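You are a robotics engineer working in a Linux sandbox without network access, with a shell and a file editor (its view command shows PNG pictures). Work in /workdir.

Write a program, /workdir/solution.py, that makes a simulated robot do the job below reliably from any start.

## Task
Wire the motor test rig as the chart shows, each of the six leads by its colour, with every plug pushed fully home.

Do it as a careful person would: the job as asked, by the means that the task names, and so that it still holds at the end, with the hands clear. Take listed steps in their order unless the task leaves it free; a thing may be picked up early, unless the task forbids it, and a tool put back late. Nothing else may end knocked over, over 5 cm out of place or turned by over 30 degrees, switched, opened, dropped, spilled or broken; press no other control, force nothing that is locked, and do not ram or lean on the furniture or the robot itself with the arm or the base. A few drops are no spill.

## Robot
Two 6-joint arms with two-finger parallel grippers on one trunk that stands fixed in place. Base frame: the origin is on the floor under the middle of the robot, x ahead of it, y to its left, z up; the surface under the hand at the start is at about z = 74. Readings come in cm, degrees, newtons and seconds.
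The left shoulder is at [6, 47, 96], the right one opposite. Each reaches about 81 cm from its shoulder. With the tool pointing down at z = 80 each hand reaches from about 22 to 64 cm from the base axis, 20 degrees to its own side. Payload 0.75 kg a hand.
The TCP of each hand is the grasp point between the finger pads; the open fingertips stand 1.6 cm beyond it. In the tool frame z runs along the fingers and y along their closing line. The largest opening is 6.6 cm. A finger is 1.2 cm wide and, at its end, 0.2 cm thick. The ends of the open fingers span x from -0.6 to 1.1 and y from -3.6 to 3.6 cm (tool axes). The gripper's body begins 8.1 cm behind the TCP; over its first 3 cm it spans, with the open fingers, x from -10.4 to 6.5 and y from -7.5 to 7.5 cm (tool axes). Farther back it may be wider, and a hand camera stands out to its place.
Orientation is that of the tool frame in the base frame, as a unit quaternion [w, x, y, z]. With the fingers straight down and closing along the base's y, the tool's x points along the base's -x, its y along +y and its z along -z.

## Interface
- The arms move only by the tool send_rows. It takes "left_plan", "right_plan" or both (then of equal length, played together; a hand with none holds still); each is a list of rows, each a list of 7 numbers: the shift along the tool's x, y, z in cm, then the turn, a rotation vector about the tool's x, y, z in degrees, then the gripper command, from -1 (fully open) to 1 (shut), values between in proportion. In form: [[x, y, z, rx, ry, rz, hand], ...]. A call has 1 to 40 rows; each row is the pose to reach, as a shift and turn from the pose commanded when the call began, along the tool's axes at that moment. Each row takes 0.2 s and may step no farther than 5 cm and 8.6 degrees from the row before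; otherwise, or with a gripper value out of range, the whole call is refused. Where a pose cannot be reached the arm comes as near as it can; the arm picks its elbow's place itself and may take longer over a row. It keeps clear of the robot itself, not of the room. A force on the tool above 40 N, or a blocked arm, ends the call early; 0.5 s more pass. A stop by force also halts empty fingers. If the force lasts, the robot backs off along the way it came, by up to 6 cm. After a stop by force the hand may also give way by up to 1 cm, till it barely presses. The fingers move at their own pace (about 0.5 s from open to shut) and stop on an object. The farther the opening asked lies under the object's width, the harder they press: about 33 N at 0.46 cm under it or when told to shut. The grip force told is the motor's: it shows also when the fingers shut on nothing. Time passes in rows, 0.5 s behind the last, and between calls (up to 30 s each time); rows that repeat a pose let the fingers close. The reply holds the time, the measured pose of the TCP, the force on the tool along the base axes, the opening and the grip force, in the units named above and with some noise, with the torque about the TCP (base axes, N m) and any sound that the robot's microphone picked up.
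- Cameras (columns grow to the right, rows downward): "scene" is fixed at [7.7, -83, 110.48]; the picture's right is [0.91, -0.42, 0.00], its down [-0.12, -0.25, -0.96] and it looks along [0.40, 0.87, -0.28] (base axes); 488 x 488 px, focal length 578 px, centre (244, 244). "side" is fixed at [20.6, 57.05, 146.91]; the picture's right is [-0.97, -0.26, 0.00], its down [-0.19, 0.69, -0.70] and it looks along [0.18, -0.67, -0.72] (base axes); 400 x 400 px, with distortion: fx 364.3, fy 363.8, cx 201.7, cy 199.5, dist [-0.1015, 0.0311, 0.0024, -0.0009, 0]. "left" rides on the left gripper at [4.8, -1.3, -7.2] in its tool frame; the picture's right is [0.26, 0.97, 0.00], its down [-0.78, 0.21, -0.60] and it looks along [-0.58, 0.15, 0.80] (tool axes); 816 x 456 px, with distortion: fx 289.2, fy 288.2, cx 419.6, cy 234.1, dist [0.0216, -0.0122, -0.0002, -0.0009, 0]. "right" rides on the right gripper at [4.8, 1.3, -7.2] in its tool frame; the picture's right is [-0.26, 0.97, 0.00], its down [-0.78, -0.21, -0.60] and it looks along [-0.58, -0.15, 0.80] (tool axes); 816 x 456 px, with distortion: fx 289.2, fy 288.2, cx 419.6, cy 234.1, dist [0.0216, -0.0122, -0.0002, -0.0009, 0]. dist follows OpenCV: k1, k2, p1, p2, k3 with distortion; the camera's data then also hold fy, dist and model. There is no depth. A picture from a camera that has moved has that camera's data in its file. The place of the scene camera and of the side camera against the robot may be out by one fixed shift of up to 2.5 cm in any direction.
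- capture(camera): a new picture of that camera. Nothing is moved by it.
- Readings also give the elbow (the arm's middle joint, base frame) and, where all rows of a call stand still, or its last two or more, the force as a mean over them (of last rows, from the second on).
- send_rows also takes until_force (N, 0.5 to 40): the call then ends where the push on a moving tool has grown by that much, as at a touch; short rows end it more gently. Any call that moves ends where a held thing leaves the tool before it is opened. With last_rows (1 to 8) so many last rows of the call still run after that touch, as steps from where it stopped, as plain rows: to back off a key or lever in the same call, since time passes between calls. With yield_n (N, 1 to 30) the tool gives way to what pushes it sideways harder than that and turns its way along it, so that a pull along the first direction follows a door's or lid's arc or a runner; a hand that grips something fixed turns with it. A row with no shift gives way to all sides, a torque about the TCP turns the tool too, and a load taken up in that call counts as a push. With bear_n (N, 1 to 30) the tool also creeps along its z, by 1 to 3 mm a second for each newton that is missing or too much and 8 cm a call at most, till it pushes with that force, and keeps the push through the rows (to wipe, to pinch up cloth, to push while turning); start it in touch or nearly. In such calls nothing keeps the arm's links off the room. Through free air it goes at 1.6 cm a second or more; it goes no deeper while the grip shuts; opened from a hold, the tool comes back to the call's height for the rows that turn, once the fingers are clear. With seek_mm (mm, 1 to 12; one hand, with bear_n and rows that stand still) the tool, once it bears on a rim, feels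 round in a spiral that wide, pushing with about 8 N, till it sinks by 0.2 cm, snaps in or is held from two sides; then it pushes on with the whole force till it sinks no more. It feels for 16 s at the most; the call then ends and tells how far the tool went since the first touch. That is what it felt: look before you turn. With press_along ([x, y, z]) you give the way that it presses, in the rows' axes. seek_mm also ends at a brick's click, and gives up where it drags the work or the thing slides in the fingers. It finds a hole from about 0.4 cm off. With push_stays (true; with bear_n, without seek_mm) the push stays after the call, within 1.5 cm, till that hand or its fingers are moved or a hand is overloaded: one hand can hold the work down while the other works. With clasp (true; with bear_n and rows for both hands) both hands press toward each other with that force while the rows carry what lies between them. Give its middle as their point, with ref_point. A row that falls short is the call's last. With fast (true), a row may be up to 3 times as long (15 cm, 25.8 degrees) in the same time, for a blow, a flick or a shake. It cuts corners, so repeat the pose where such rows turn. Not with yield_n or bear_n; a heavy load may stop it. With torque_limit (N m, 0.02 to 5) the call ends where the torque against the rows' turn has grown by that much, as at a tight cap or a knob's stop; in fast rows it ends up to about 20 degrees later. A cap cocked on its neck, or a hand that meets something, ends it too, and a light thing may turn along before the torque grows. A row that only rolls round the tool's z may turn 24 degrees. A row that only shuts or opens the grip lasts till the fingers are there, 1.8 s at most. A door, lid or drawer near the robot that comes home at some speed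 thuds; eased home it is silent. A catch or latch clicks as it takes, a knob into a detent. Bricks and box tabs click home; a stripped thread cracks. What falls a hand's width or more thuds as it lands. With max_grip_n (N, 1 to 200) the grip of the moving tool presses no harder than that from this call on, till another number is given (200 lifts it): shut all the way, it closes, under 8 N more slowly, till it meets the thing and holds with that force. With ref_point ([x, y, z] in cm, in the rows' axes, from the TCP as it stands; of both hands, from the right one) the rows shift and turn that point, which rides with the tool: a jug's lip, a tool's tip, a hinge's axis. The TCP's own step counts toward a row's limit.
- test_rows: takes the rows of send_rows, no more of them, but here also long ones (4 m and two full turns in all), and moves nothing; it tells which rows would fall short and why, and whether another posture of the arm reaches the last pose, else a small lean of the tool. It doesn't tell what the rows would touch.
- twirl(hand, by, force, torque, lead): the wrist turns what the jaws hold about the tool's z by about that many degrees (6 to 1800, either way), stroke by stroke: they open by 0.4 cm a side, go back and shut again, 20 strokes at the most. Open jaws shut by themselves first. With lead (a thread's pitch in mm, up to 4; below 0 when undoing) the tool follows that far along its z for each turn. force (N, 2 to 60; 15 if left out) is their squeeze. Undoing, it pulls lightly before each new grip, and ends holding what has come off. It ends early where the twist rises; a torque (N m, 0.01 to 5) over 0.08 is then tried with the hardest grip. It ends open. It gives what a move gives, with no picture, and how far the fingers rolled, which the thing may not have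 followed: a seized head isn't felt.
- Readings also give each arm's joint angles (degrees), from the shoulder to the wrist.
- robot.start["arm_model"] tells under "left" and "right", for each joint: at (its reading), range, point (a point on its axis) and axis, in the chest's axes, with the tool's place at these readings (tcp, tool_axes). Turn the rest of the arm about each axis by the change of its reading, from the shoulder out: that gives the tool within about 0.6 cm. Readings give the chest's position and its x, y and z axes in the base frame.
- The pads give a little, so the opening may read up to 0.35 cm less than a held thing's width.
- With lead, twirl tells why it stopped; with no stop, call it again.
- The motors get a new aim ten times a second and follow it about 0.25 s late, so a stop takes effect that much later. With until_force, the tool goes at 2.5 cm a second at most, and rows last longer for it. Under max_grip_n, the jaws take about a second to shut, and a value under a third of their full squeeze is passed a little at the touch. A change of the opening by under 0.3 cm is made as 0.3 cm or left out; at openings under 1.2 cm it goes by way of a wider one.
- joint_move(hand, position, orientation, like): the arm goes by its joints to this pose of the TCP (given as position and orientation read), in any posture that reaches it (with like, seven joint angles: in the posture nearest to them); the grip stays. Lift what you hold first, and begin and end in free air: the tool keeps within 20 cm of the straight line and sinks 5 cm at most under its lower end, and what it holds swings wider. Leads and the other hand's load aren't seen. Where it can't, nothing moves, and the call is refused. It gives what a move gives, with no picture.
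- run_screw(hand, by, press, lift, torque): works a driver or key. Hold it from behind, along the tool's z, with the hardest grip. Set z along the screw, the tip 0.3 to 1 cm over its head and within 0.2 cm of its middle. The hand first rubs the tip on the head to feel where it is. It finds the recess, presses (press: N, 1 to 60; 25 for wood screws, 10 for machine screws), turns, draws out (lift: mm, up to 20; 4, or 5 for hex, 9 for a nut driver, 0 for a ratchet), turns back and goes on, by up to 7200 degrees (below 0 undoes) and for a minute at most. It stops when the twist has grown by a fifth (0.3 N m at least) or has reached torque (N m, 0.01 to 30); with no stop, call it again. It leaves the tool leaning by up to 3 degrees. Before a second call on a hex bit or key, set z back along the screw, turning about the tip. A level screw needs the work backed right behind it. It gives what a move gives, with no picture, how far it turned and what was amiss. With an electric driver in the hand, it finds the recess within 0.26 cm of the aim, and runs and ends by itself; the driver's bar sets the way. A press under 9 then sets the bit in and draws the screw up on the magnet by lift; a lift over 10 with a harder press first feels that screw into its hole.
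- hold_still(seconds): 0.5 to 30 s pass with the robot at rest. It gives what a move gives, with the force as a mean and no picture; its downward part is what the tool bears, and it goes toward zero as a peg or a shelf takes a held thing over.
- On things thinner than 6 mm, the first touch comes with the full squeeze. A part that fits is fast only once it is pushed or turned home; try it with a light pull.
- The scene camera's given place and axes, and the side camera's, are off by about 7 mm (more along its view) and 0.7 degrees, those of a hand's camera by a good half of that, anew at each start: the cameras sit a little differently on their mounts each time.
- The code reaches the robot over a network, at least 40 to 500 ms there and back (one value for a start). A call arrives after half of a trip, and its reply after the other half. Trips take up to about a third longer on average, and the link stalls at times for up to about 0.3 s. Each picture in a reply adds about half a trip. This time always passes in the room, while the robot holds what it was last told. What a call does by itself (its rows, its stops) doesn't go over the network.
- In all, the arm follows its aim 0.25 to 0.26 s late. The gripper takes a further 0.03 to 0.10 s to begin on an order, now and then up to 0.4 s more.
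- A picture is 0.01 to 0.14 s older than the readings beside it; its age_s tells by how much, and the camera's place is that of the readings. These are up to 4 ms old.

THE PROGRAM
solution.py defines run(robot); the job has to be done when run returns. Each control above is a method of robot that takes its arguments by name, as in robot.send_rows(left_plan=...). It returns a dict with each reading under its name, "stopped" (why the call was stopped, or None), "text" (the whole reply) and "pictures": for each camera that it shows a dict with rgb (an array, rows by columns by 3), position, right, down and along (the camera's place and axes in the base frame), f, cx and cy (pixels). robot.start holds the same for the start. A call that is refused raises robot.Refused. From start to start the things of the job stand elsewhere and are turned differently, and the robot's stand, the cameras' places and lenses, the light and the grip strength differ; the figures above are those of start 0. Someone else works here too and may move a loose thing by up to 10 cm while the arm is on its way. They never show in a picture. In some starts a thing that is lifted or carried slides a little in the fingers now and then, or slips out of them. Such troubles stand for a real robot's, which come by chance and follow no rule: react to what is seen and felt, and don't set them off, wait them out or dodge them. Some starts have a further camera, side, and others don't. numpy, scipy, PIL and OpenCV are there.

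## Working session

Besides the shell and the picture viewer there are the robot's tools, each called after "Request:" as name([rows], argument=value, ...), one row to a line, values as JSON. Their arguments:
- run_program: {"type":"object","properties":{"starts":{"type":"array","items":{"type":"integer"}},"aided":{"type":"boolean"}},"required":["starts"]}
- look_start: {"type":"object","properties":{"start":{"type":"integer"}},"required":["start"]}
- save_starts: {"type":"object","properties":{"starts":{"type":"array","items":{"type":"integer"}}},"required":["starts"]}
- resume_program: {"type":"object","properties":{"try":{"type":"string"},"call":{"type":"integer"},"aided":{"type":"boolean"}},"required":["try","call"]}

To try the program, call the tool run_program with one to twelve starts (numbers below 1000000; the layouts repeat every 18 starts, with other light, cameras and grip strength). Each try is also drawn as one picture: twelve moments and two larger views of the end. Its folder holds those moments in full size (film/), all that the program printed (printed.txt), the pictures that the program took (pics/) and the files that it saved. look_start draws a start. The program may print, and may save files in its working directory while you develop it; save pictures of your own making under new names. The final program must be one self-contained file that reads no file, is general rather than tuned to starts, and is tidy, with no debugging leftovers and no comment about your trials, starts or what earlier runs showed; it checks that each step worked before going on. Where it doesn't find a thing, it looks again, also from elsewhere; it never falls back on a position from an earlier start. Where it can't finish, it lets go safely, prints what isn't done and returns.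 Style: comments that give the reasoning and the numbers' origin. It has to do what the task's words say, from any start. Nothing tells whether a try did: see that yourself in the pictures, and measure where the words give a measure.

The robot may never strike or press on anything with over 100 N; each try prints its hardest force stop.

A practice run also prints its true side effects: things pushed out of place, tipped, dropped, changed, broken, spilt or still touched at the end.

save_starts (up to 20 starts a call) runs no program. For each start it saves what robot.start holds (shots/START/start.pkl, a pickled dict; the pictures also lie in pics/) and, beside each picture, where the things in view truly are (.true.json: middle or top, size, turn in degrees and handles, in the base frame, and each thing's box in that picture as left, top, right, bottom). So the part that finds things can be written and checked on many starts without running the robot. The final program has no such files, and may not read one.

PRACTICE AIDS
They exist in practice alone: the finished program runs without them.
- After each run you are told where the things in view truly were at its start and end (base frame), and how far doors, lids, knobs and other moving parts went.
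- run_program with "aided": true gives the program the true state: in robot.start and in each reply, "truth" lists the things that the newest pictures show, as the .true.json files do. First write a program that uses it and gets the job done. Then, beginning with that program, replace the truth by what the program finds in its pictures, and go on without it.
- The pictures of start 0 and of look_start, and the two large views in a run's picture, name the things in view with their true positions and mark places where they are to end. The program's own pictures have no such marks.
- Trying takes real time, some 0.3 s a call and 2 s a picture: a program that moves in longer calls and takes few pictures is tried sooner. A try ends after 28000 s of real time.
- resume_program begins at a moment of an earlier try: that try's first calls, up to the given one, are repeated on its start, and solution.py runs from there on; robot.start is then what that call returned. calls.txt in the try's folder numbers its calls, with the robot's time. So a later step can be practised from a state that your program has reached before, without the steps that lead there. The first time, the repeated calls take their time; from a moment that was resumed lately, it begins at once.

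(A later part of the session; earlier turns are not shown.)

```bash
cd /workdir/dev; cat src/80_job* 
```

```text
# ------------------------------------------------------------------ the job

# A plug that is fully home is measured within 1.5 mm of its socket's face.
HOME = 0.22


def squared(held):
    """A plug's pose in the tool's frame once the jaws have centred it and set two faces against the pads."""
    ahead = unit(held[:3, 0] * [1, 0, 1])
    across = np.array([0, np.sign(held[1, 1]), 0])
    return pose(middle_of(held) * [1, 0, 1], np.c_[ahead, across, np.cross(ahead, across)]) @ pose([BODY / 2, 0, 0])


def shifted(plug, by, dip=0.0, roll=0.0):
    """A plug moved along its own axes and turned about its middle."""
    return plug @ pose(np.subtract(by, [BODY / 2, 0, 0]), rot([0, dip, 0]) @ rot([roll, 0, 0])) @ pose([BODY / 2, 0, 0])


class Job:
    def __init__(self, robot):
        self.link = Link(robot)
        self.arms = [Arm("left", self.link), Arm("right", self.link)]
        self.working = self.bench = None

    # ---- getting about

    def use(self, arm):
        """The arms share the middle of the table, so only one is out at a time."""
        if self.working not in (None, arm):
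            self.travel(self.working, parked(self.working), gap=6.6)
        self.working = arm

    def travel(self, arm, target, gap=None, height=8.0):
        """Goes up, across and down, above the plugs that are in their sockets."""
        def above(tool):
            return raised(tool, max(0, self.bench.table + height - tool[2, 3]))

        if above(arm.tool)[2, 3] > arm.tool[2, 3] + 1 and not arm.move(above(arm.tool)):
            return False
        if arm.astray:
            arm.restate()
        return arm.move(*arm.swing(arm.tool, above(target)), target, gap=gap)

    def descend(self, arm, site, pitch, opening, height=1.4):
        """Lowers the fingertips on to a level frame, after lining up at a height; tells whether they got there."""
        downward = pose(rotation=rot([0, 90, 0]))
        rail = Rail(arm, raised(site, height) @ downward, inv(fingertips(pitch)) @ downward)
        arm.grip = 1 - opening / 3.3
        # Stopping half a centimetre short means that a finger has landed on something.
        return rail.line_up((0, 0), 0.1) and rail.press(height) and rail.tip[0] > height - 0.5

    # ---- looking

    def survey(self):
        """Calibrates both arms and finds the rig and the plugs; tells whether that worked."""
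        left, right = self.arms
        right.move(parked(right))
        views = []
        for shift in ((0, 0, 0), (-3, 3, 2), (-1, -3, 4)):
            fresh = [look_round(arm, shift) for arm in self.arms]
            views += sum(fresh, [])
            mounted = [calibrate_mount(arm, own[:4]) for arm, own in zip(self.arms, fresh)]
            # Well calibrated rays meet within about a third of a pixel.
            units = all(mounted) and calibrate_joints(self.arms, views) < 0.7 and find_rig(views)
            note("survey", mounted, units and units["driver"][:3, 3], left.offsets, right.offsets)
            if units:
                self.bench = Bench(self.arms, units)
                self.bench.chart(views)
                self.bench.loose = {lead: [fit.frame for fit in self.bench.map.plugs(lead)] for lead in LEADS}
                return True
        return False

    def look_down(self, place):
        """A picture from above a place on the table or, where the arms are too short for that, from straight behind it."""
        # Any farther forward, the gripper's body would come near the chart.
        x, y = np.clip(place[0], 26, self.bench.row[0, 3] - 6), np.clip(place[1], -70, 70)
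        options = [(back + 4 * (arm is not self.working), arm, tool_pose([x - back, y, self.bench.table + 13], 0, 3 * back - 12))
                   for arm in self.arms for back in range(14)]
        _, arm, target = min(options, key=lambda option: option[0] + 100 * max(0, 3 - option[1].slack(option[2])))
        self.use(arm)
        self.travel(arm, target, gap=6.6)
        return arm.look()

    def refind(self, lead):
        """Looks for a lead's loose plugs, first where they last lay and then ever farther from there."""
        bench, missing = self.bench, len(self.bench.open_sockets(lead))
        places = [middle_of(plug) for plug in bench.loose[lead]] or [apply(bench.row, [-12, 2.5 * lead.port, 0])]
        last = np.mean(places, axis=0)
        if norm(places[0] - last) < 5:
            places = [last]
        sweep = [apply(bench.row, [depth, along, 0]) for along in range(-40, 41, 10) for depth in (-7, -15, -23)]
        sweep = sorted(sweep, key=lambda place: norm(place - last))
        views, found = {}, []
        for place in places + sweep:
            views[self.look_down(place)] = place
            if len(views) >= len(places):
                bench.chart(list(views)[-4:])
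                found = [fit.frame for fit in bench.map.plugs(lead, missing)]
                if len(found) == missing or found and len(views) >= len(places) + 2:
                    break

        # What lies in the way is judged from nearly straight above, where height does not shift it sideways.
        def off_aim(view, plug):
            return np.abs((views[view] - middle_of(plug))[:2] / [6, 3.2]).max()

        for plug in found:
            if all(off_aim(view, plug) > 1 for view in views):
                views[self.look_down(middle_of(plug))] = middle_of(plug)
        if found:
            bench.chart(list(dict.fromkeys(min(views, key=lambda view: off_aim(view, plug)) for plug in found)))
        bench.loose[lead] = found
        note("  refind", lead.name, len(views), [(middle_of(f), round(heading_of(f)), round(roll_of(f))) for f in found])

    def close_look(self, arm, grasp):
        """The plug as seen from just above it, or None; it may have been moved meanwhile, or lie tilted."""
        view, fits = arm.look(), []
        for x, z, roll in itertools.product((0, -0.5, 0.5), (0, 0.4), (0, -25, 25)):
            # Tilted, a plug rests on its nose or its tail, with its middle higher.
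            starts = [raised(shifted(grasp.plug, [x, 0, 0], dip, roll), z + abs(dip) / 45) for dip in (0, -12, 15)]
            fits += [fit_model([view], grasp.lead.solids(), start, [0.4, 0.4, 0.2, 5, 5, 6], (14, 9, 5, 3, 2))
                     for start in starts]
            best = max(fits, key=lambda fit: fit.share - abs(dip_of(fit.frame)) / 200)
            if best.share > 0.55:
                break
        note("  hover", (x, z, roll), round(best.share, 2), round(dip_of(best.frame)), between(grasp.plug, best.frame), self.link.robot.n)
        return best.frame if best.share > 0.5 else None

    def in_hand(self, views, lead, held):
        """The plug's pose in the tool's frame as some pictures show it, or None."""
        views, prior, reaches = [view.from_tool() for view in views], squared(held), (10, 6, 4, 2, 2)
        best = fit_model(views, lead.solids(), prior, [0.15, 0.05, 0.15, 1, 4, 1], reaches)
        note("  in hand", round(best.share, 2), best.count, between(prior, best.frame), views[0].gap, self.link.robot.n)
        if best.share < 0.55:
            # It may have slid or swung between the pads; another pose has to fit clearly better to be believed.
            starts = [shifted(prior, [x, 0, z], dip) for x in (-0.6, 0, 0.6) for z in (-0.5, 0, 0.3) for dip in (-20, 0, 20)]
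            fits = [fit_model(views, lead.solids(), start, [0.3, 0.05, 0.3, 1, 10, 1], reaches) for start in starts]
            best = max([best] + [fit for fit in fits if fit.share > best.share + 0.1], key=lambda fit: fit.share)
            note("  in hand again", round(best.share, 2), best.count, between(prior, best.frame))
        return best.frame if best.share > 0.33 else None

    def fit_socket(self, socket, views, plug_in):
        """The socket as some pictures show it; taken from the posture in which it is entered, the arm's errors cancel."""
        frame = self.bench.units[socket.unit]
        parts = UNITS[socket.unit] + placed(self.bench.plugged_parts(socket), inv(frame))
        hidden = {view: placed(socket.lead.solids(), inv(frame) @ plug_in(view)) for view in views}
        fit = fit_model(views, lambda view: parts + hidden[view], frame, [0.2, 0.2, 0.15, 0.4, 0.4, 0.5], (8, 5, 3, 2, 2))
        note("  socket", round(fit.share, 2), fit.count, between(frame, fit.frame))
        return socket.frame({socket.unit: fit.frame})

    def look_along(self, socket):
        """A picture of a socket from above and along the row, in which a plug stands out against the table."""
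        home = socket.frame(self.bench.units)
        arms = sorted(self.arms, key=lambda arm: norm(arm.shoulder - home[:3, 3]))
        targets = [(arm, home @ tool_pose([-5.5, 7 * arm.side, 6.5], -70 * arm.side, pitch))
                   for pitch in (0, 10, 20, 30) for arm in arms]
        arm, target = next((pair for pair in targets if within_reach(*pair)), targets[0])
        self.use(arm)
        self.travel(arm, target, gap=6.6)
        return arm.look()

    def seat_of(self, socket):
        """The socket as seen, and how far its plug stands out of it; that is infinite if there is none."""
        lead, expected, view = socket.lead, socket.frame(self.bench.units), self.look_along(socket)
        home = self.fit_socket(socket, [view], lambda view: expected)
        body, _, *tail = lead.solids()
        parts = [body, *tail] + placed(self.bench.plugged_parts(socket), inv(home))
        sigma = [0.3, 0.06, 0.06, 3 if len(lead.tip) == 3 else 20, 3, 3]
        fits = [fit_model([view], parts, home @ pose([-out, 0, 0]), sigma, (6, 4, 3, 2))
                for out in np.arange(0, lead.tip[0], 0.3)]
        best = max(fits, key=lambda fit: fit.share)
        note("  seated", lead.name, socket.unit, round(best.share, 2), best.count, between(home, best.frame), self.link.robot.n)
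        # A plug shows on half of its outline or more, and an empty socket matches up to a sixth of it.
        return home, -between(home, best.frame)[0] if best.share > 0.35 else np.inf

    # ---- handling

    def pick(self, way):
        """Takes a plug just off the table; gives the way as it was taken and the plug's pose in the tool's frame."""
        arm, bench, grasp, lead = way.arm, self.bench, way.grasp, way.grasp.lead
        self.use(arm)
        arrived = self.travel(arm, raised(grasp.site, 3.5) @ fingertips(way.pitch), grasp.opening + 0.6 if grasp.by_body else 4.0)
        plug = None if not arrived else self.close_look(arm, grasp) if grasp.back < DANGLING else grasp.plug
        if plug is None:
            return way, None
        site = pose((middle_of(plug) - middle_of(grasp.plug)) * [1, 1, 0]) @ grasp.site
        if grasp.by_body and abs(dip_of(plug)) > 6:
            site = raised(site, max(0, middle_of(plug)[2] - 0.7 - site[2, 3]))
        if abs(dip_of(plug) - bench.dips[lead]) > 6:
            bench.dips[lead] = round(dip_of(plug))
            if way.socket:
                way = bench.direct([grasp._replace(site=site)], way.socket)
                note("  tilted", way and way.pitch)
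                if way is None or way.arm is not arm or not arm.move(raised(site, 3.5) @ fingertips(way.pitch)):
                    return way, None
        # The pads give by about a millimetre; a cable caught beside the plug shows as a wider opening.
        low, high = (2 * lead.body[0] - 0.3, 2 * lead.body[0] - 0.01) if grasp.by_body else (0.08, 0.75)
        if grasp.by_body and on_its_side(grasp.plug, lead):
            low = 2 * lead.body[1] - 0.3
        if self.descend(arm, site, way.pitch, grasp.opening):
            arm.set_gap(0)
        note("  shut", arm.gap, self.link.reply[arm.hand + "_wrist_force"])
        if not low < arm.gap < high:
            self.let_go(arm, grasp.opening)
            return way, None
        held = inv(arm.tool) @ plug
        if grasp.draw:
            arm.move(grasp.drawn @ arm.tool, stride=1.0, free=False)
        return way, held

    def let_go(self, arm, opening):
        arm.set_gap(opening)
        arm.move(pose([-0.4, 0, 3]) @ arm.tool)

    def lay_down(self, way, site):
        """Carries what is held to a place, with the fingertips a little higher than they were when taking it."""
        arm, hand = way.arm, fingertips(way.pitch)
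        # A plug that dangles from its cable would fold under it, unless the hand draws back as it sinks.
        dangling = max(0, way.grasp.back - BODY - RELIEF)
        start = site @ pose([dangling, 0, 1.5 + 1.2 * dangling])
        if self.travel(arm, start @ hand, height=max(7, way.grasp.back + 1)) and arm.gap > 0.08:
            arm.move(raised(site, 0.15) @ hand, stride=2.0, free=False)
        self.let_go(arm, way.grasp.opening + 0.3)

    def move_aside(self, way):
        if way.spot is None:
            self.let_go(way.arm, way.grasp.opening)
            return
        site = way.spot @ pose([-way.grasp.back, 0, 0])
        self.lay_down(way, raised(site, way.grasp.site[2, 3] - site[2, 3]))
        plugs = self.bench.loose[way.grasp.lead]
        plugs[:] = [way.spot if plug is way.grasp.plug else plug for plug in plugs]

    def topple(self, lead, plug):
        """Tips a plug that stands on its narrow side over, by brushing across its top."""
        bench, way = self.bench, np.sign(roll_of(plug)) * (1 if abs(roll_of(plug)) < 75 else self.bench.chance.choice([1, -1]))
        # The fingertips pass above a plug that lies flat.
        site = flat_pose([*middle_of(plug)[:2], bench.table + 2 * lead.body[1] + 0.05], heading_of(plug))
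        for pitch, arm in itertools.product((10, 20, 30, 40), self.arms):
            start, end = (site @ pose([0, side * way, 0]) for side in (-1.4, 1.8))
            if all(bench.can_reach(arm, frame @ fingertips(pitch), 0) for frame in (start, end)):
                self.use(arm)
                if self.travel(arm, raised(start, 3) @ fingertips(pitch), gap=0) and self.descend(arm, start, pitch, 0, 0.8):
                    arm.move(end @ fingertips(pitch), stride=0.5, free=False)
                note("  topple", arm.hand, pitch, way, between(end @ fingertips(pitch), arm.tool))
                return

    def sight(self, way, held):
        """Carries the held plug up to its socket and measures both; gives the rail between them, or None."""
        arm, socket, lead = way.arm, way.socket, way.socket.lead
        rail = Rail(arm, socket.frame(self.bench.units), held, lead.tip[0])
        # A plug that slides in the fingers or slips out of them stops the arm on the way.
        if not any(arm.gap > lead.body[0] and self.travel(arm, lookout(rail.tool(rail.length))) for _ in range(2)):
            note("  lost", arm.gap)
            return None
        # A dark plug shows best against the table and a light one against the casing. With the hand
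        # a little to the camera's side, the socket shows between the fingers.
        views = [arm.look()]
        if not arm.move(rail.tool(-2.5, (-0.6 * arm.side, 0.8))):
            return None
        views.append(arm.look())
        rail.held = self.in_hand(views, lead, held)
        if rail.held is None:
            return None
        end = rail.tool(rail.length - 0.1)
        if not (within_reach(arm, end, care=0.5) and clear_of_rig(end, self.bench.row, 2) and arm.move(rail.tool(-0.9))):
            note("  awkward", arm.slack(end), arm.inverse(end), clear_of_rig(end, self.bench.row, 2))
            return None
        views.append(arm.look())
        fit = fit_model([view.from_tool() for view in views], lead.solids(), rail.held, [0.1, 0.05, 0.1, 1, 3, 1], (4, 3, 2, 2))
        note("  in hand all", round(fit.share, 2), fit.count, between(rail.held, fit.frame))
        rail.held = fit.frame
        rail.home = self.fit_socket(socket, views[1:], lambda view: view.tool @ rail.held)
        return rail

    def insert(self, way, held):
        """Brings the held plug into its socket; tells whether it stays there."""
        # A socket's chamfer catches the tip from about 1.2 mm off, so further tries are spread by a little more.
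        for aims in ([(0, 0), (0, 0.15)], [(0, -0.15), (0, 0.08)], [(0.18, 0), (-0.18, 0)]):
            rail = self.sight(way, squared(held))
            if rail is None:
                return False
            held = rail.held
            for aside in aims:
                note("  aim", aside)
                if rail.line_up(aside, (0.2, 0.05, 0.05)) and rail.push_home():
                    return True
                if not rail.withdraw():
                    note("  STUCK")
                    return True
                if way.arm.gap < way.socket.lead.body[0]:
                    return False
        return False

    def plug_in(self, way, held):
        arm, bench, lead = way.arm, self.bench, way.socket.lead
        others = [plug for plug in bench.loose[lead] if plug is not way.grasp.plug]
        if self.insert(way, held):
            self.let_go(arm, 2 * lead.body[0] + 0.9)
            bench.plugged.add(way.socket)
            bench.loose[lead] = others
            return True
        if arm.gap < 0.08:
            # It has slipped out, and lies somewhere below the hand.
            bench.loose[lead] = others + [flat_pose([*arm.tool[:2, 3], bench.table], 0)]
            self.let_go(arm, way.grasp.opening)
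        else:
            arm.move(pose(-1.5 * bench.row[:3, 0]) @ arm.tool)
            self.lay_down(way, way.grasp.site @ flat_pose((0, 0, 0), -way.grasp.skew))
        return False

    def plan(self, lead):
        """The next way for a lead, after a look at what the first pictures have left out."""
        bench = self.bench
        way = bench.next_way(lead)
        if way is None:
            # The fingers may have hidden the cable.
            places = [apply(plug, [-8, side, 0]) for plug in bench.loose[lead] for side in (4, -4)]
        elif way.spot is not None and norm(way.spot[:2, 3] - way.grasp.plug[:2, 3]) > 7:
            places = [middle_of(way.spot)]
        else:
            return way
        bench.chart(bench.map.views + [self.look_down(place) for place in places])
        return bench.next_way(lead)

    def wire(self, lead, patient):
        """Works on a lead until both its plugs are in, for at most eight attempts."""
        bench = self.bench
        for attempt in range(8):
            if not bench.open_sockets(lead):
                return
            checkpoint(self)
            self.refind(lead)
            tipped = [plug for plug in bench.loose[lead] if on_its_side(plug, lead)]
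            # A lead that lies across its neighbour is twisted by it, and falls flat once that has been moved.
            if not bench.loose[lead] or tipped and patient and attempt == 0:
                return
            way = self.plan(lead)
            if tipped and (way is None or way.socket is None) and attempt % 3 < 2:
                self.topple(lead, tipped[0])
                continue
            if way is None:
                note("NO WAY", lead.name)
                return
            note(lead.name, "->", way.socket.unit if way.socket else "TUG" if way.spot is None else "", way.arm.hand, way.pitch, "back", way.grasp.back, f"skew{way.grasp.skew}" * bool(way.grasp.skew), "open", round(way.grasp.opening, 1), "risk", round(way.grasp.risk, 2), "covered" * bool(way.grasp.draw), "" if way.spot is None else f"STAGE {way.spot[:2, 3]} {heading_of(way.spot):.0f}", "t", self.link.reply["time_s"], "call", self.link.robot.n)
            grasp = way.grasp
            way, held = self.pick(way)
            if held is None:
                note("  FAILED pick")
                bench.failed_grasps.append(grasp)
                bench.setbacks[lead] += 1
            elif way.socket is None:
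                self.move_aside(way)
                bench.moves[lead] += 1
            elif self.plug_in(way, held):
                bench.setbacks[lead] = bench.moves[lead] = bench.dips[lead] = 0
            else:
                note("  FAILED insert")
                bench.setbacks[lead] += 1

    def reseat(self, socket, home, out):
        """Takes hold of a plug that stands out of its socket, and pushes it home."""
        plug, opening = home @ pose([-out, 0, 0]), 2 * socket.lead.body[0] + 0.9
        site = plug @ pose([-1.45, 0, -0.4])
        for _, arm, pitch in sorted(self.bench.givers(socket), key=lambda giver: giver[0])[:1]:
            self.use(arm)
            if self.travel(arm, raised(site, 3.5) @ fingertips(pitch), opening) and self.descend(arm, site, pitch, opening):
                arm.set_gap(0)
                note("  reseat", arm.gap)
                Rail(arm, home, inv(arm.tool) @ plug, socket.lead.tip[0]).push_home()
            self.let_go(arm, opening)

    def inspect(self):
        """Looks at every socket, as the work on one lead may loosen another; gives those that are not in order."""
        bench, faults = self.bench, []
        for socket in sorted(SOCKETS, key=lambda socket: socket.frame(bench.units)[1, 3]):
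            home, out = self.seat_of(socket)
            if HOME < out < np.inf:
                self.reseat(socket, home, out)
                home, out = self.seat_of(socket)
            if out > HOME:
                faults.append(socket)
            bench.plugged = bench.plugged | {socket} if out < np.inf else bench.plugged - {socket}
        return faults

    def wire_all(self):
        """Goes over the leads until all are in, four times at most; gives the sockets that are left without their plugs."""
        faults = SOCKETS
        for turn in range(4):
            for k in (2, 0, 1, 3, 4, 5):
                self.wire(LEADS[k], patient=turn == 0)
            if turn or len(self.bench.plugged) == len(SOCKETS):
                checkpoint(self)
                faults = self.inspect()
                if not faults:
                    break
        return faults


def run(robot):
    job = Job(robot)
    if not (restore(job) or job.survey()):
        print("Not done: the rig could not be made out, so no lead was touched.")
        return
    faults = job.wire_all()
    job.use(None)
    for socket in faults:
        print(f"Not done: the {socket.lead.name} lead is not fully home in the {socket.unit}.")
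    note("OPEN", [(socket.lead.name, socket.unit) for socket in faults], "t", job.link.reply["time_s"], "call", robot.n)
```

```bash
cd /workdir/dev; cat src/50_motion* src/55_survey* src/60_find*
```

```text
# ------------------------------------------------------------------ moving an arm

class Link:
    """The robot, its latest readings, which both arms share, and how many snaps have been heard."""

    def __init__(self, robot):
        self.robot, self.reply, self.snaps = robot, robot.start, 0


class Arm(Kinematics):
    """Moves the true tool, as against the read one, to poses in the base frame.

    Friction makes each joint trail its command by about PLAY degrees in the way it last moved, around a
    sag that gravity sets. The command is put ahead by that much, and the sag is learnt from each move.
    """

    PLAY = np.array([0.1, 0.78, 0.4, 0.3, 0.25, 0.2])
    STIFFNESS = np.array([57, 200, 260, 44, 70, 9])  # N m per radian, measured against the fixed rig

    def __init__(self, hand, link):
        super().__init__(hand, link.reply)
        self.link, self.grip, self.astray = link, -1.0, False
        self.command = read_pose(link.reply, hand)
        self.sag = np.array([0, 0.4, -0.1, 0.2, 0.1, 0])

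    @property
    def joints(self):
        return self.inverse(read_pose(self.link.reply, self.hand))

    @property
    def tool(self):
        return self.forward(self.joints + self.offsets)

    @property
    def gap(self):
        return self.link.reply[self.hand + "_finger_gap"]

    def look(self):
        return self.view(self.link.robot.capture(camera=self.hand)["pictures"][self.hand], self.gap)

    def send(self, commands, grip):
        """Plays commanded poses as rows, split so that no step is longer than a row may be; tells whether all ran."""
        steps, link = [], self.link
        for before, after in zip([self.command] + commands, commands):
            twist = between(before, after)
            parts = int(max(norm(twist[:3]) / 4.8, norm(twist[3:]) / 8.2)) + 1
            steps += [nudged(before, twist * (k + 1) / parts) for k in range(parts)]
        for first in range(0, len(steps), 40):
            rows = [[*map(float, between(self.command, step)), float(grip)] for step in steps[first:first + 40]]
            link.reply = link.robot.send_rows(**{self.hand + "_plan": rows})
            link.snaps += "snap" in str(link.reply.get("heard"))
            self.command, self.grip = steps[first + len(rows) - 1], grip
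            if link.reply["stopped"]:
                note("  STOP", link.robot.n, link.reply["stopped"][:200])
                self.command = reached = read_pose(link.reply, self.hand)
                if "row's line" in link.reply["stopped"]:
                    self.command = min(steps, key=lambda step: norm(step[:3, 3] - reached[:3, 3]))
                return False
        return True

    def move(self, *targets, gap=None, stride=3.5, rest=0, free=True):
        """Goes through the poses on straight lines; tells whether it got there without a stop.

        Nothing is learnt from a move that is not free, as it may end on the table.
        """
        joints, commands = self.joints, []
        lead, travel = wrapped(self.inverse(self.command) - joints).clip(-2, 2), np.zeros(6)
        for before, after in zip([self.tool, *targets], targets):
            twist = between(before, after)
            parts = int(max(norm(twist[:3]) / stride, norm(twist[3:]) / 7)) + 1
            for k in range(parts):
                step = wrapped(self.inverse(nudged(before, twist * (k + 1) / parts)) - self.offsets - joints)
                travel = np.where(step * travel > 0, travel + step, step)
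                # A joint that has hardly anywhere to go keeps the lead that it has.
                lead = lead + (np.abs(travel) / 0.15).clip(0, 1) * (np.sign(step) * self.PLAY - self.sag - lead)
                joints = joints + step
                commands.append(self.forward(joints + lead))
        arrived = self.send(commands + commands[-1:] * rest, self.grip if gap is None else 1 - gap / 3.3)
        miss = wrapped(self.joints - joints)
        if arrived and free:
            off = between(targets[-1], self.tool)
            self.astray = norm(off[:3]) > 1.5 or norm(off[3:]) > 2.2
            if self.astray: note("  MISS", self.link.robot.n, off, miss)
            if not self.astray:
                self.sag = (self.sag + np.where(np.abs(travel) > 0.15, 0.5, 0) * miss.clip(-1, 1)).clip(-1.5, 1.5)
        return arrived

    def restate(self):
        """Gives the commanded pose outright; rows are relative to it, and it shifts where the arm cannot follow."""
        x, y, z, w = Rotation.from_matrix(self.command[:3, :3]).as_quat().tolist()
        posture = np.insert(self.inverse(self.command), 2, 0)  # the readings list a seventh joint, which is fixed
        with contextlib.suppress(self.link.robot.Refused):
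            self.link.reply = self.link.robot.joint_move(hand=self.hand, position=self.command[:3, 3].tolist(),
                                                         orientation=[w, x, y, z], like=posture.tolist())
        note("  RESTATE", between(self.command, read_pose(self.link.reply, self.hand)), self.link.reply["text"][-200:].split("chest")[-1])

    def swing(self, start, end):
        """Poses on a straight line between two, turned so that the wrist's joints move evenly and it stays bent."""
        first, last = self.inverse(start), self.inverse(end)
        tools = []
        for share in np.linspace(0, 1, 2 + int(np.abs(last - first).max() / 12))[1:]:
            position, joints = start[:3, 3] + share * (end - start)[:3, 3], first + share * (last - first)
            for _ in range(4):
                tool = pose(position, self.forward(joints)[:3, :3])
                joints[:3] += 0.5 * (self.inverse(tool) - joints)[:3]
            tools.append(tool)
        return tools[:-1] + [end]

    def lean(self, point, force):
        """How far each joint's command must lie ahead for a point that rides with the tool to exert a force."""
        joints = self.joints + self.offsets
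        here = apply(self.forward(joints), point)
        levers = np.array([apply(self.forward(joints + step), point) - here for step in 0.1 * np.eye(6)]) / np.radians(0.1)
        return np.degrees(levers @ force / 100 / self.STIFFNESS)

    def set_gap(self, gap):
        self.send([self.command], 1 - gap / 3.3)


class Rail:
    """Moves a point that rides with the tool along the x axis of the frame home; depths count from its origin.

    held is the frame in the tool that is to lie parallel to home, and the point lies length ahead in it.
    The commands depend on the wanted depth and force alone, so the arm repeats a stroke to within 0.3 mm,
    and what one stroke misses by can be taken off the next.
    """

    def __init__(self, arm, home, held, length=0.0):
        self.arm, self.home, self.held, self.length = arm, home, held, length
        self.trim = np.zeros(3)
        self.rate = wrapped(arm.inverse(self.tool(0)) - arm.inverse(self.tool(-1)))  # of each joint, in degrees per cm

    @property
    def tip(self):
        return apply(inv(self.home) @ self.arm.tool @ self.held, [self.length, 0, 0])

    def tool(self, depth, aside=(0, 0)):
        return self.home @ pose(self.trim + [depth - self.length, *aside]) @ inv(self.held)

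    def command(self, depth, way=1, force=0.0):
        """The commanded pose that brings the tip to a depth, going in (way 1) or out (-1), and presses there."""
        arm = self.arm
        # A joint that the stroke hardly moves would stick anywhere within its play, so it is given a run-up.
        run_up = (0.4 * arm.PLAY + 0.15 - np.abs(self.rate)).clip(0) * max(0, -0.15 - depth)
        lead = np.copysign(1, self.rate) * (way * arm.PLAY - run_up) - arm.sag
        along, across = (arm.lean(self.held[:3, 3], self.home[:3, k]) for k in (0, 1))
        # The arm counts as blocked once the soft waist trails by about 7.5 degrees. What would need more
        # than 6.9 is pushed straight away from the shoulder instead, and the socket's wall takes the rest.
        excess = force * along[0] - np.clip(force * along[0], -6.9, 6.9)
        lean = force * along - (excess and excess / across[0]) * across
        return arm.forward(arm.inverse(self.tool(depth)) - arm.offsets + lead + lean)

    def line_up(self, aside, within):
        """Repeats the last of the approach until it ends just short of depth 0, this far off the axis."""
        for gain in (0.9, 0.6, 0.5, 0.5, 0):
            back = [self.command(depth, -1) for depth in (-0.9, -1.5, -1.5)]
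            if not self.arm.send(back + [self.command(depth) for depth in np.linspace(-1.4, -0.15, 6)], self.arm.grip):
                return False
            miss = self.tip - [-0.15, *aside]
            note("    stroke", miss, "trim", self.trim)
            # In free air a stroke misses by 6 mm at most; by more, it has met something.
            if (np.abs(miss) < within).all() or norm(miss) > 0.8:
                break
            self.trim -= gain * miss
        return norm(miss) < 0.5 and norm(miss[1:]) < 0.25

    def press(self, depth, forces=(0, 0, 0, 0, 0)):
        """Goes on to a depth in four rows and stays there, with a force for each row; tells whether all ran."""
        depths = np.interp(range(len(forces)), (0, 3), (min(self.tip[0] + 0.2, depth), depth))
        done = self.arm.send([self.command(at, 1, force) for at, force in zip(depths, forces)], self.arm.grip)
        note("    press" if self.length else "    lower", int(max(forces)), between(self.home, self.arm.tool @ self.held @ pose([self.length, 0, 0])), self.arm.link.reply[self.arm.hand + "_wrist_force"], self.arm.link.reply.get("heard") or "", self.arm.link.robot.n)
        return done

    def push_home(self):
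        """Presses a held plug ever harder while its tip is in the socket; tells whether it was heard to snap in."""
        link, snaps = self.arm.link, self.arm.link.snaps
        if self.tip[0] < 0.3:
            self.press(0.55, (0, 2.7, 5.3, 8, 8))
        for force in (14, 20, 26, 32):
            # The force is taken off within the call, as the robot may shift the command of an arm left straining.
            self.press(self.length + 0.1, np.interp(range(11), (0, 3, 7, 10), (8, force, force, 0)))
            # Against the face, the give of arm and pads alone reads as up to half a centimetre of depth.
            # Well beyond the tip's length, it is the plug that gives way in the fingers.
            if link.snaps > snaps or not 0.5 < self.tip[0] < self.length + 0.35:
                break
        return link.snaps > snaps

    def withdraw(self):
        """Draws the tip out, with a light pull if need be; tells whether it came."""
        for depth in (-1.5, -3.0):
            self.arm.send([self.command(at, -1) for at in np.linspace(self.tip[0], depth, 4)], self.arm.grip)
            note("    withdraw", self.tip)
            if self.tip[0] < 0.1:
                return True
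        self.press(self.tip[0])
        return False
# ------------------------------------------------------------------ the first look round

def tool_pose(position, heading=0.0, pitch=0.0, roll=0.0):
    """The tool with its fingers down, closing across the heading, and swung forward by the pitch."""
    return pose(position, rot([0, 0, heading]) @ rot([roll, 0, 0]) @ rot([0, -pitch, 0]) @ np.diag([-1.0, 1, -1]))


def parked(arm):
    return tool_pose([30, 40 * arm.side, 100], 0, -10)


# Place, heading, pitch, roll and opening of the left hand, mirrored for the right one. They stay well
# above the leads and short of the rig, and bend every joint both ways so that its offset shows.
SURVEY = [
    (35, 38, 90, 0, -15, 0, 1.3), (36, 30, 88, -30, 0, 0, 3.6), (41, 38, 85, 10, 15, 0, 6.6),
    (34, 30, 94, 20, 5, 8, 6.6), (41, 26, 84, 15, 30, -8, 6.6), (33, 18, 93, 0, -15, 0, 6.6),
    (40, 16, 88, -30, 20, 10, 6.6), (41, 10, 84, 20, 35, 0, 6.6), (34, 6, 92, -10, 0, -10, 6.6),
    (40, 2, 84, 5, 38, 0, 6.6), (37, -2, 87, -25, 25, 0, 6.6),
]


def look_round(arm, shift):
    views = []
    for x, y, z, heading, pitch, roll, gap in SURVEY:
        arm.move(pose(shift) @ tool_pose([x, y * arm.side, z], heading * arm.side, pitch, roll * arm.side), gap=gap, rest=2)
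        views.append(arm.look())
    arm.move(parked(arm))
    return views
# ------------------------------------------------------------------ finding the rig and the plugs

CELL = 0.2    # the side of a cell in maps of the table
STRIDE = 0.5  # the step in which a cable is followed


def map_points(low, high, height):
    """The points of a level map between two corners, indexed by x and y."""
    x, y = (np.arange(a, b, CELL) for a, b in zip(low, high))
    return np.stack(np.meshgrid(x, y, [height], indexing="ij"), -1)[:, :, 0]


def shades(view, points, blocked=None):
    """A picture laid on a map, as the logarithm of each colour over the table's, and how much each cell counts."""
    flat = points.reshape(-1, 3)
    rays = flat - view.camera[:3, 3]
    seen = (unit(rays)[:, 2] < -0.3) & (norm(rays, axis=1) < 50) & view.inside(view.project(flat))
    seen[seen] = view.shows(flat[seen])
    seen = seen.reshape(points.shape[:2]) & (True if blocked is None else ~blocked)
    colours = view.colours(view.project(flat).reshape(*seen.shape, 2))
    if seen.sum() < 400:
        return 0 * colours, 0.0 * seen
    colours[~seen] = table = np.median(colours[seen], axis=0)
    if blocked is not None:
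        # With the rig left out, most of any 7 cm square is bare table, which evens out the shadows.
        table = cv2.medianBlur(colours.astype(np.uint8), 35)
    steepness = (-rays[:, 2] / norm(rays, axis=1) ** 2).reshape(seen.shape)
    return np.log((colours + 8) / (table + 8.0)), seen * steepness ** 2


def turned_template(shape, reach, heading):
    """Samples a function of a thing's own x and y on map cells, with the thing turned to the heading."""
    x, y = np.meshgrid(*[np.arange(-int(r / CELL), int(r / CELL) + 1) * CELL for r in reach], indexing="ij")
    cosine, sine = np.cos(np.radians(heading)), np.sin(np.radians(heading))
    kernel = shape(cosine * x + sine * y, cosine * y - sine * x)
    return (kernel / np.abs(kernel[kernel > 0]).sum()).astype(np.float32)


def rig_template(x, y):
    """Positive just inside the units' fronts and negative on the table before and between them."""
    inside = sum(np.abs(y - place) < UNITS[name][0].points[:, 1].max() for name, place in ROW.items()) * (x > 0)
    band = (np.abs(x) < 2) & (y > -43) & (y < 40)
    return band * (inside - inside[band].mean())


def find_rig(views):
    """The frame of each unit, from where the row stands dark against the table; None if it is not seen."""
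    points = map_points((38, -75), (72, 65), TABLE)
    laid = [shades(view, points) for view in views]
    dark = sum(weight * (-shade.min(2) / 0.5).clip(0, 1) for shade, weight in laid) / (sum(w for _, w in laid) + 1e-9)
    headings = np.arange(-12, 12.1, 0.75)
    scores = np.array([cv2.filter2D(dark.astype(np.float32), -1, turned_template(rig_template, (12, 44), heading),
                                    borderType=cv2.BORDER_CONSTANT) for heading in headings])
    turn, *cell = np.unravel_index(scores.argmax(), scores.shape)
    if scores.max() < 0.3:
        return None
    row = flat_pose(points[tuple(cell)], headings[turn])
    whole = [Solid(part.points + [0, place, 0], part.radius, part.look) for name, place in ROW.items()
             for part in UNITS[name]]
    fit = fit_model(views[::2], whole, row, [1, 1, 0.5, 0.5, 0.5, 2], (10, 6, 4, 3), step=1.5)
    return {name: fit.frame @ pose([0, place, 0]) for name, place in ROW.items()} if fit.share > 0.3 else None


def placed(solids, frame):
    """The same parts in the frame's parent, where they only hide things."""
    return [Solid(apply(frame, part.points), part.radius, None) for part in solids]


def likeness(shade, lead):
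    """From 0 to 1: whether the colours that are strong in the lead stand above those that are weak in it."""
    look = np.array(lead.look[:3])
    strong = shade[..., look > 0].min(-1) if (look > 0).any() else 0
    weak = shade[..., look < 0].max(-1) if (look < 0).any() else 0
    lead_over = (strong - weak).astype(np.float32)
    # Measured against the strongest spot within a centimetre, which keeps a thing apart from its own shadow.
    peak = np.maximum(cv2.dilate(cv2.blur(lead_over, (2, 2)), np.ones((11, 11))), lead.contrast)
    return ((lead_over / peak - 0.5) / 0.3).clip(0, 1)


class TableMap:
    """Where each lead's colour lies on the table in front of the rig, as some pictures show it."""

    def __init__(self, views, row, hiders):
        self.views, self.level = views, row[2, 3]
        sides = [view.camera[1, 3] for view in views]
        self.points = map_points((row[0, 3] - 34, min(sides) - 24), (row[0, 3] + 4, max(sides) + 24), self.level + 0.7)
        flat, total, self.weight = self.points.reshape(-1, 3), 0, 1e-12
        for view in views:
            eye = view.camera[:3, 3]
            ground = eye + (flat - eye) * (eye[2] - self.level) / (eye[2] - flat[:, 2:])
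            depth, along = apply(inv(row), ground)[:, :2].T
            # The table's free part ends 33 cm before the row and 50 cm to either side of the driver.
            blocked = (depth > -0.3) | (depth < -33) | (np.abs(along) > 50)
            near = ~blocked & (depth > -7)
            for part in hiders:
                blocked[near] |= part.hides(eye, ground[near], 0.3)
            shade, weight = shades(view, self.points, blocked.reshape(self.points.shape[:2]))
            # Contact shadows pass for the black lead; only what is darker still counts as being in the way.
            darkest = ((-shade.max(2) - 0.65) / 0.25).clip(0, 1)
            total = total + weight * np.array([likeness(shade, lead) for lead in LEADS] + [darkest])
            self.weight = self.weight + weight
        *colours, darkest = (total / self.weight).astype(np.float32)
        self.colour = dict(zip(LEADS, colours))
        self.solid = {lead: np.minimum(darkest, colour) if lead.look == DARK else colour
                      for lead, colour in self.colour.items()}

    def at(self, layer, points):
        cells = (points[..., :2] - self.points[0, 0, :2]) / CELL
        return map_coordinates(layer, np.moveaxis(cells, -1, 0), order=1)

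    def covered(self, frame, x, y, leads=LEADS, unseen=0.0):
        """How many square cm of a rectangle in a level frame the leads cover."""
        points = apply(frame, map_points((x[0], y[0]), (x[1] + 1e-6, y[1] + 1e-6), 0))
        taken = np.max([self.at(self.solid[lead], points) for lead in leads], axis=0)
        return np.where(self.at(self.weight, points) > 1e-9, taken, unseen).sum() * CELL ** 2

    def trace(self, lead, plug, most=34):
        """Follows the cable back from a plug; gives level frames along it, STRIDE apart and facing the plug."""
        frames = [flat_pose(apply(plug, [-BODY - RELIEF / 2, 0, 0]), heading_of(plug))]
        probe = np.array([[(-back, side, 0) for back in np.arange(0.3, 1.6, 0.2)] for side in (0, 0.45, -0.45)])
        seen = 1
        # Where other leads hide it, the cable is taken to run straight on for up to 2.5 cm.
        while len(frames) < min(most, seen + 6):
            turned = [frames[-1] @ flat_pose((0, 0, 0), turn) for turn in (0, 4, -4, 8, -8, 13, -13, 19, -19, 26, -26)]
            match = [self.at(self.colour[lead], apply(frame, probe)).mean(1) @ [1, -0.4, -0.4] for frame in turned]
            frames.append(turned[np.argmax(match) if max(match) > 0.25 else 0] @ pose([-STRIDE, 0, 0]))
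            seen = len(frames) if max(match) > 0.25 else seen
        return frames[:seen]

    def plugs(self, lead, most=2):
        """The fits of the loose plugs of a lead, best first."""
        def shape(x, y):
            body = (np.abs(x) < BODY / 2) & (np.abs(y) < lead.body[0])
            tail = (x <= -BODY / 2) & (x > -BODY / 2 - 2) & (np.abs(y) < 0.3)
            rim = (np.abs(x) < BODY / 2 + 0.3) & (np.abs(y) < lead.body[0] + 0.3) | (x < 0) & (np.abs(y) < 0.6)
            around = (x > -BODY / 2 - 2) & (x < BODY / 2 + 1.2) & (np.abs(y) < lead.body[0] + 0.9) & ~rim
            return body * (0.3 + np.abs(y) / lead.body[0]) + 0.6 * tail - 0.4 * around

        headings = np.arange(0, 360, 15)
        scores = np.array([cv2.filter2D(self.colour[lead], -1, turned_template(shape, (3.6, 3.6), heading),
                                        borderType=cv2.BORDER_CONSTANT) for heading in headings])
        found = []
        for _ in range(most + 2):
            turn, *cell = np.unravel_index(scores.argmax(), scores.shape)
            if scores.max() < 0.3:
                break
            middle = self.points[tuple(cell)] - [0, 0, 0.1]
            fit = self.fit_plug(lead, middle, headings[turn])
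            if fit.share > 0.5 and all(norm(middle_of(fit.frame) - middle_of(other.frame)) > 1.1 for other in found):
                found.append(fit)
            if sum(fit.share > 0.68 for fit in found) >= most:
                break
            scores[:, norm(self.points - middle, axis=2) < 1.5] = 0
        return sorted(found, key=lambda fit: -fit.share)[:most]

    def fit_plug(self, lead, middle, heading):
        """Tries a plug pointing either way and lying flat, askew or on its side."""
        views = [view for view in self.views if view.shows(middle + [(0.8, 0, 0), (-0.8, 0, 0)], 0.4).all()]
        views = sorted(views, key=lambda view: norm(view.camera[:3, 3] - middle))
        views = [view for view in views if view.arm is views[0].arm][:3]
        if not views:
            return Fit(np.eye(4), 0.0, 0)
        reach = 0.4 * views[0].focal[0] / norm(views[0].camera[:3, 3] - middle)
        solids, fits = lead.solids(), []
        for roll in (0, 30, -30, 60, -60, 90) if len(lead.tip) == 3 else (0, 45):
            rest = lead.body[0] * abs(np.sin(np.radians(roll))) + lead.body[1] * np.cos(np.radians(roll))
            for turn in (0, 180):
                start = pose([*middle[:2], self.level + min(rest, 0.9)], rot([0, 0, heading + turn]) @ rot([roll, 0, 0]))
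                fit = fit_model(views, solids, start @ pose([BODY / 2, 0, 0]), [0.6, 0.6, 0.2, 8, 4, 12],
                                (max(reach, 6), max(0.6 * reach, 4), 3, 2, 2))
                # Tip and strain relief look much alike; it is the cable that tells which end is the back.
                fits.append(fit._replace(share=fit.share - 0.15 * (len(self.trace(lead, fit.frame, 5)) < 4)))
            if max(fit.share for fit in fits) > 0.62:
                break
        best = max(fits, key=lambda fit: fit.share * min(1, fit.count / 40))
        return best._replace(frame=uprighted(best.frame, lead))


def roll_of(plug):
    return np.degrees(np.arctan2(plug[2, 1], plug[2, 2]))


def dip_of(plug):
    """How far a plug points downward; a bend in its cable may hold it tilted by 20 degrees."""
    return np.degrees(np.arcsin(-plug[2, 0]))


def on_its_side(plug, lead):
    return len(lead.tip) == 3 and abs(roll_of(plug)) > 30


def uprighted(plug, lead):
    """Of the frames that show the same shape, the one that is rolled least."""
    period = 180 if len(lead.tip) == 3 else 90
    return plug @ pose(rotation=rot([-period * np.round(roll_of(plug) / period), 0, 0]))


def middle_of(plug):
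    return apply(plug, [-BODY / 2, 0, 0])
```

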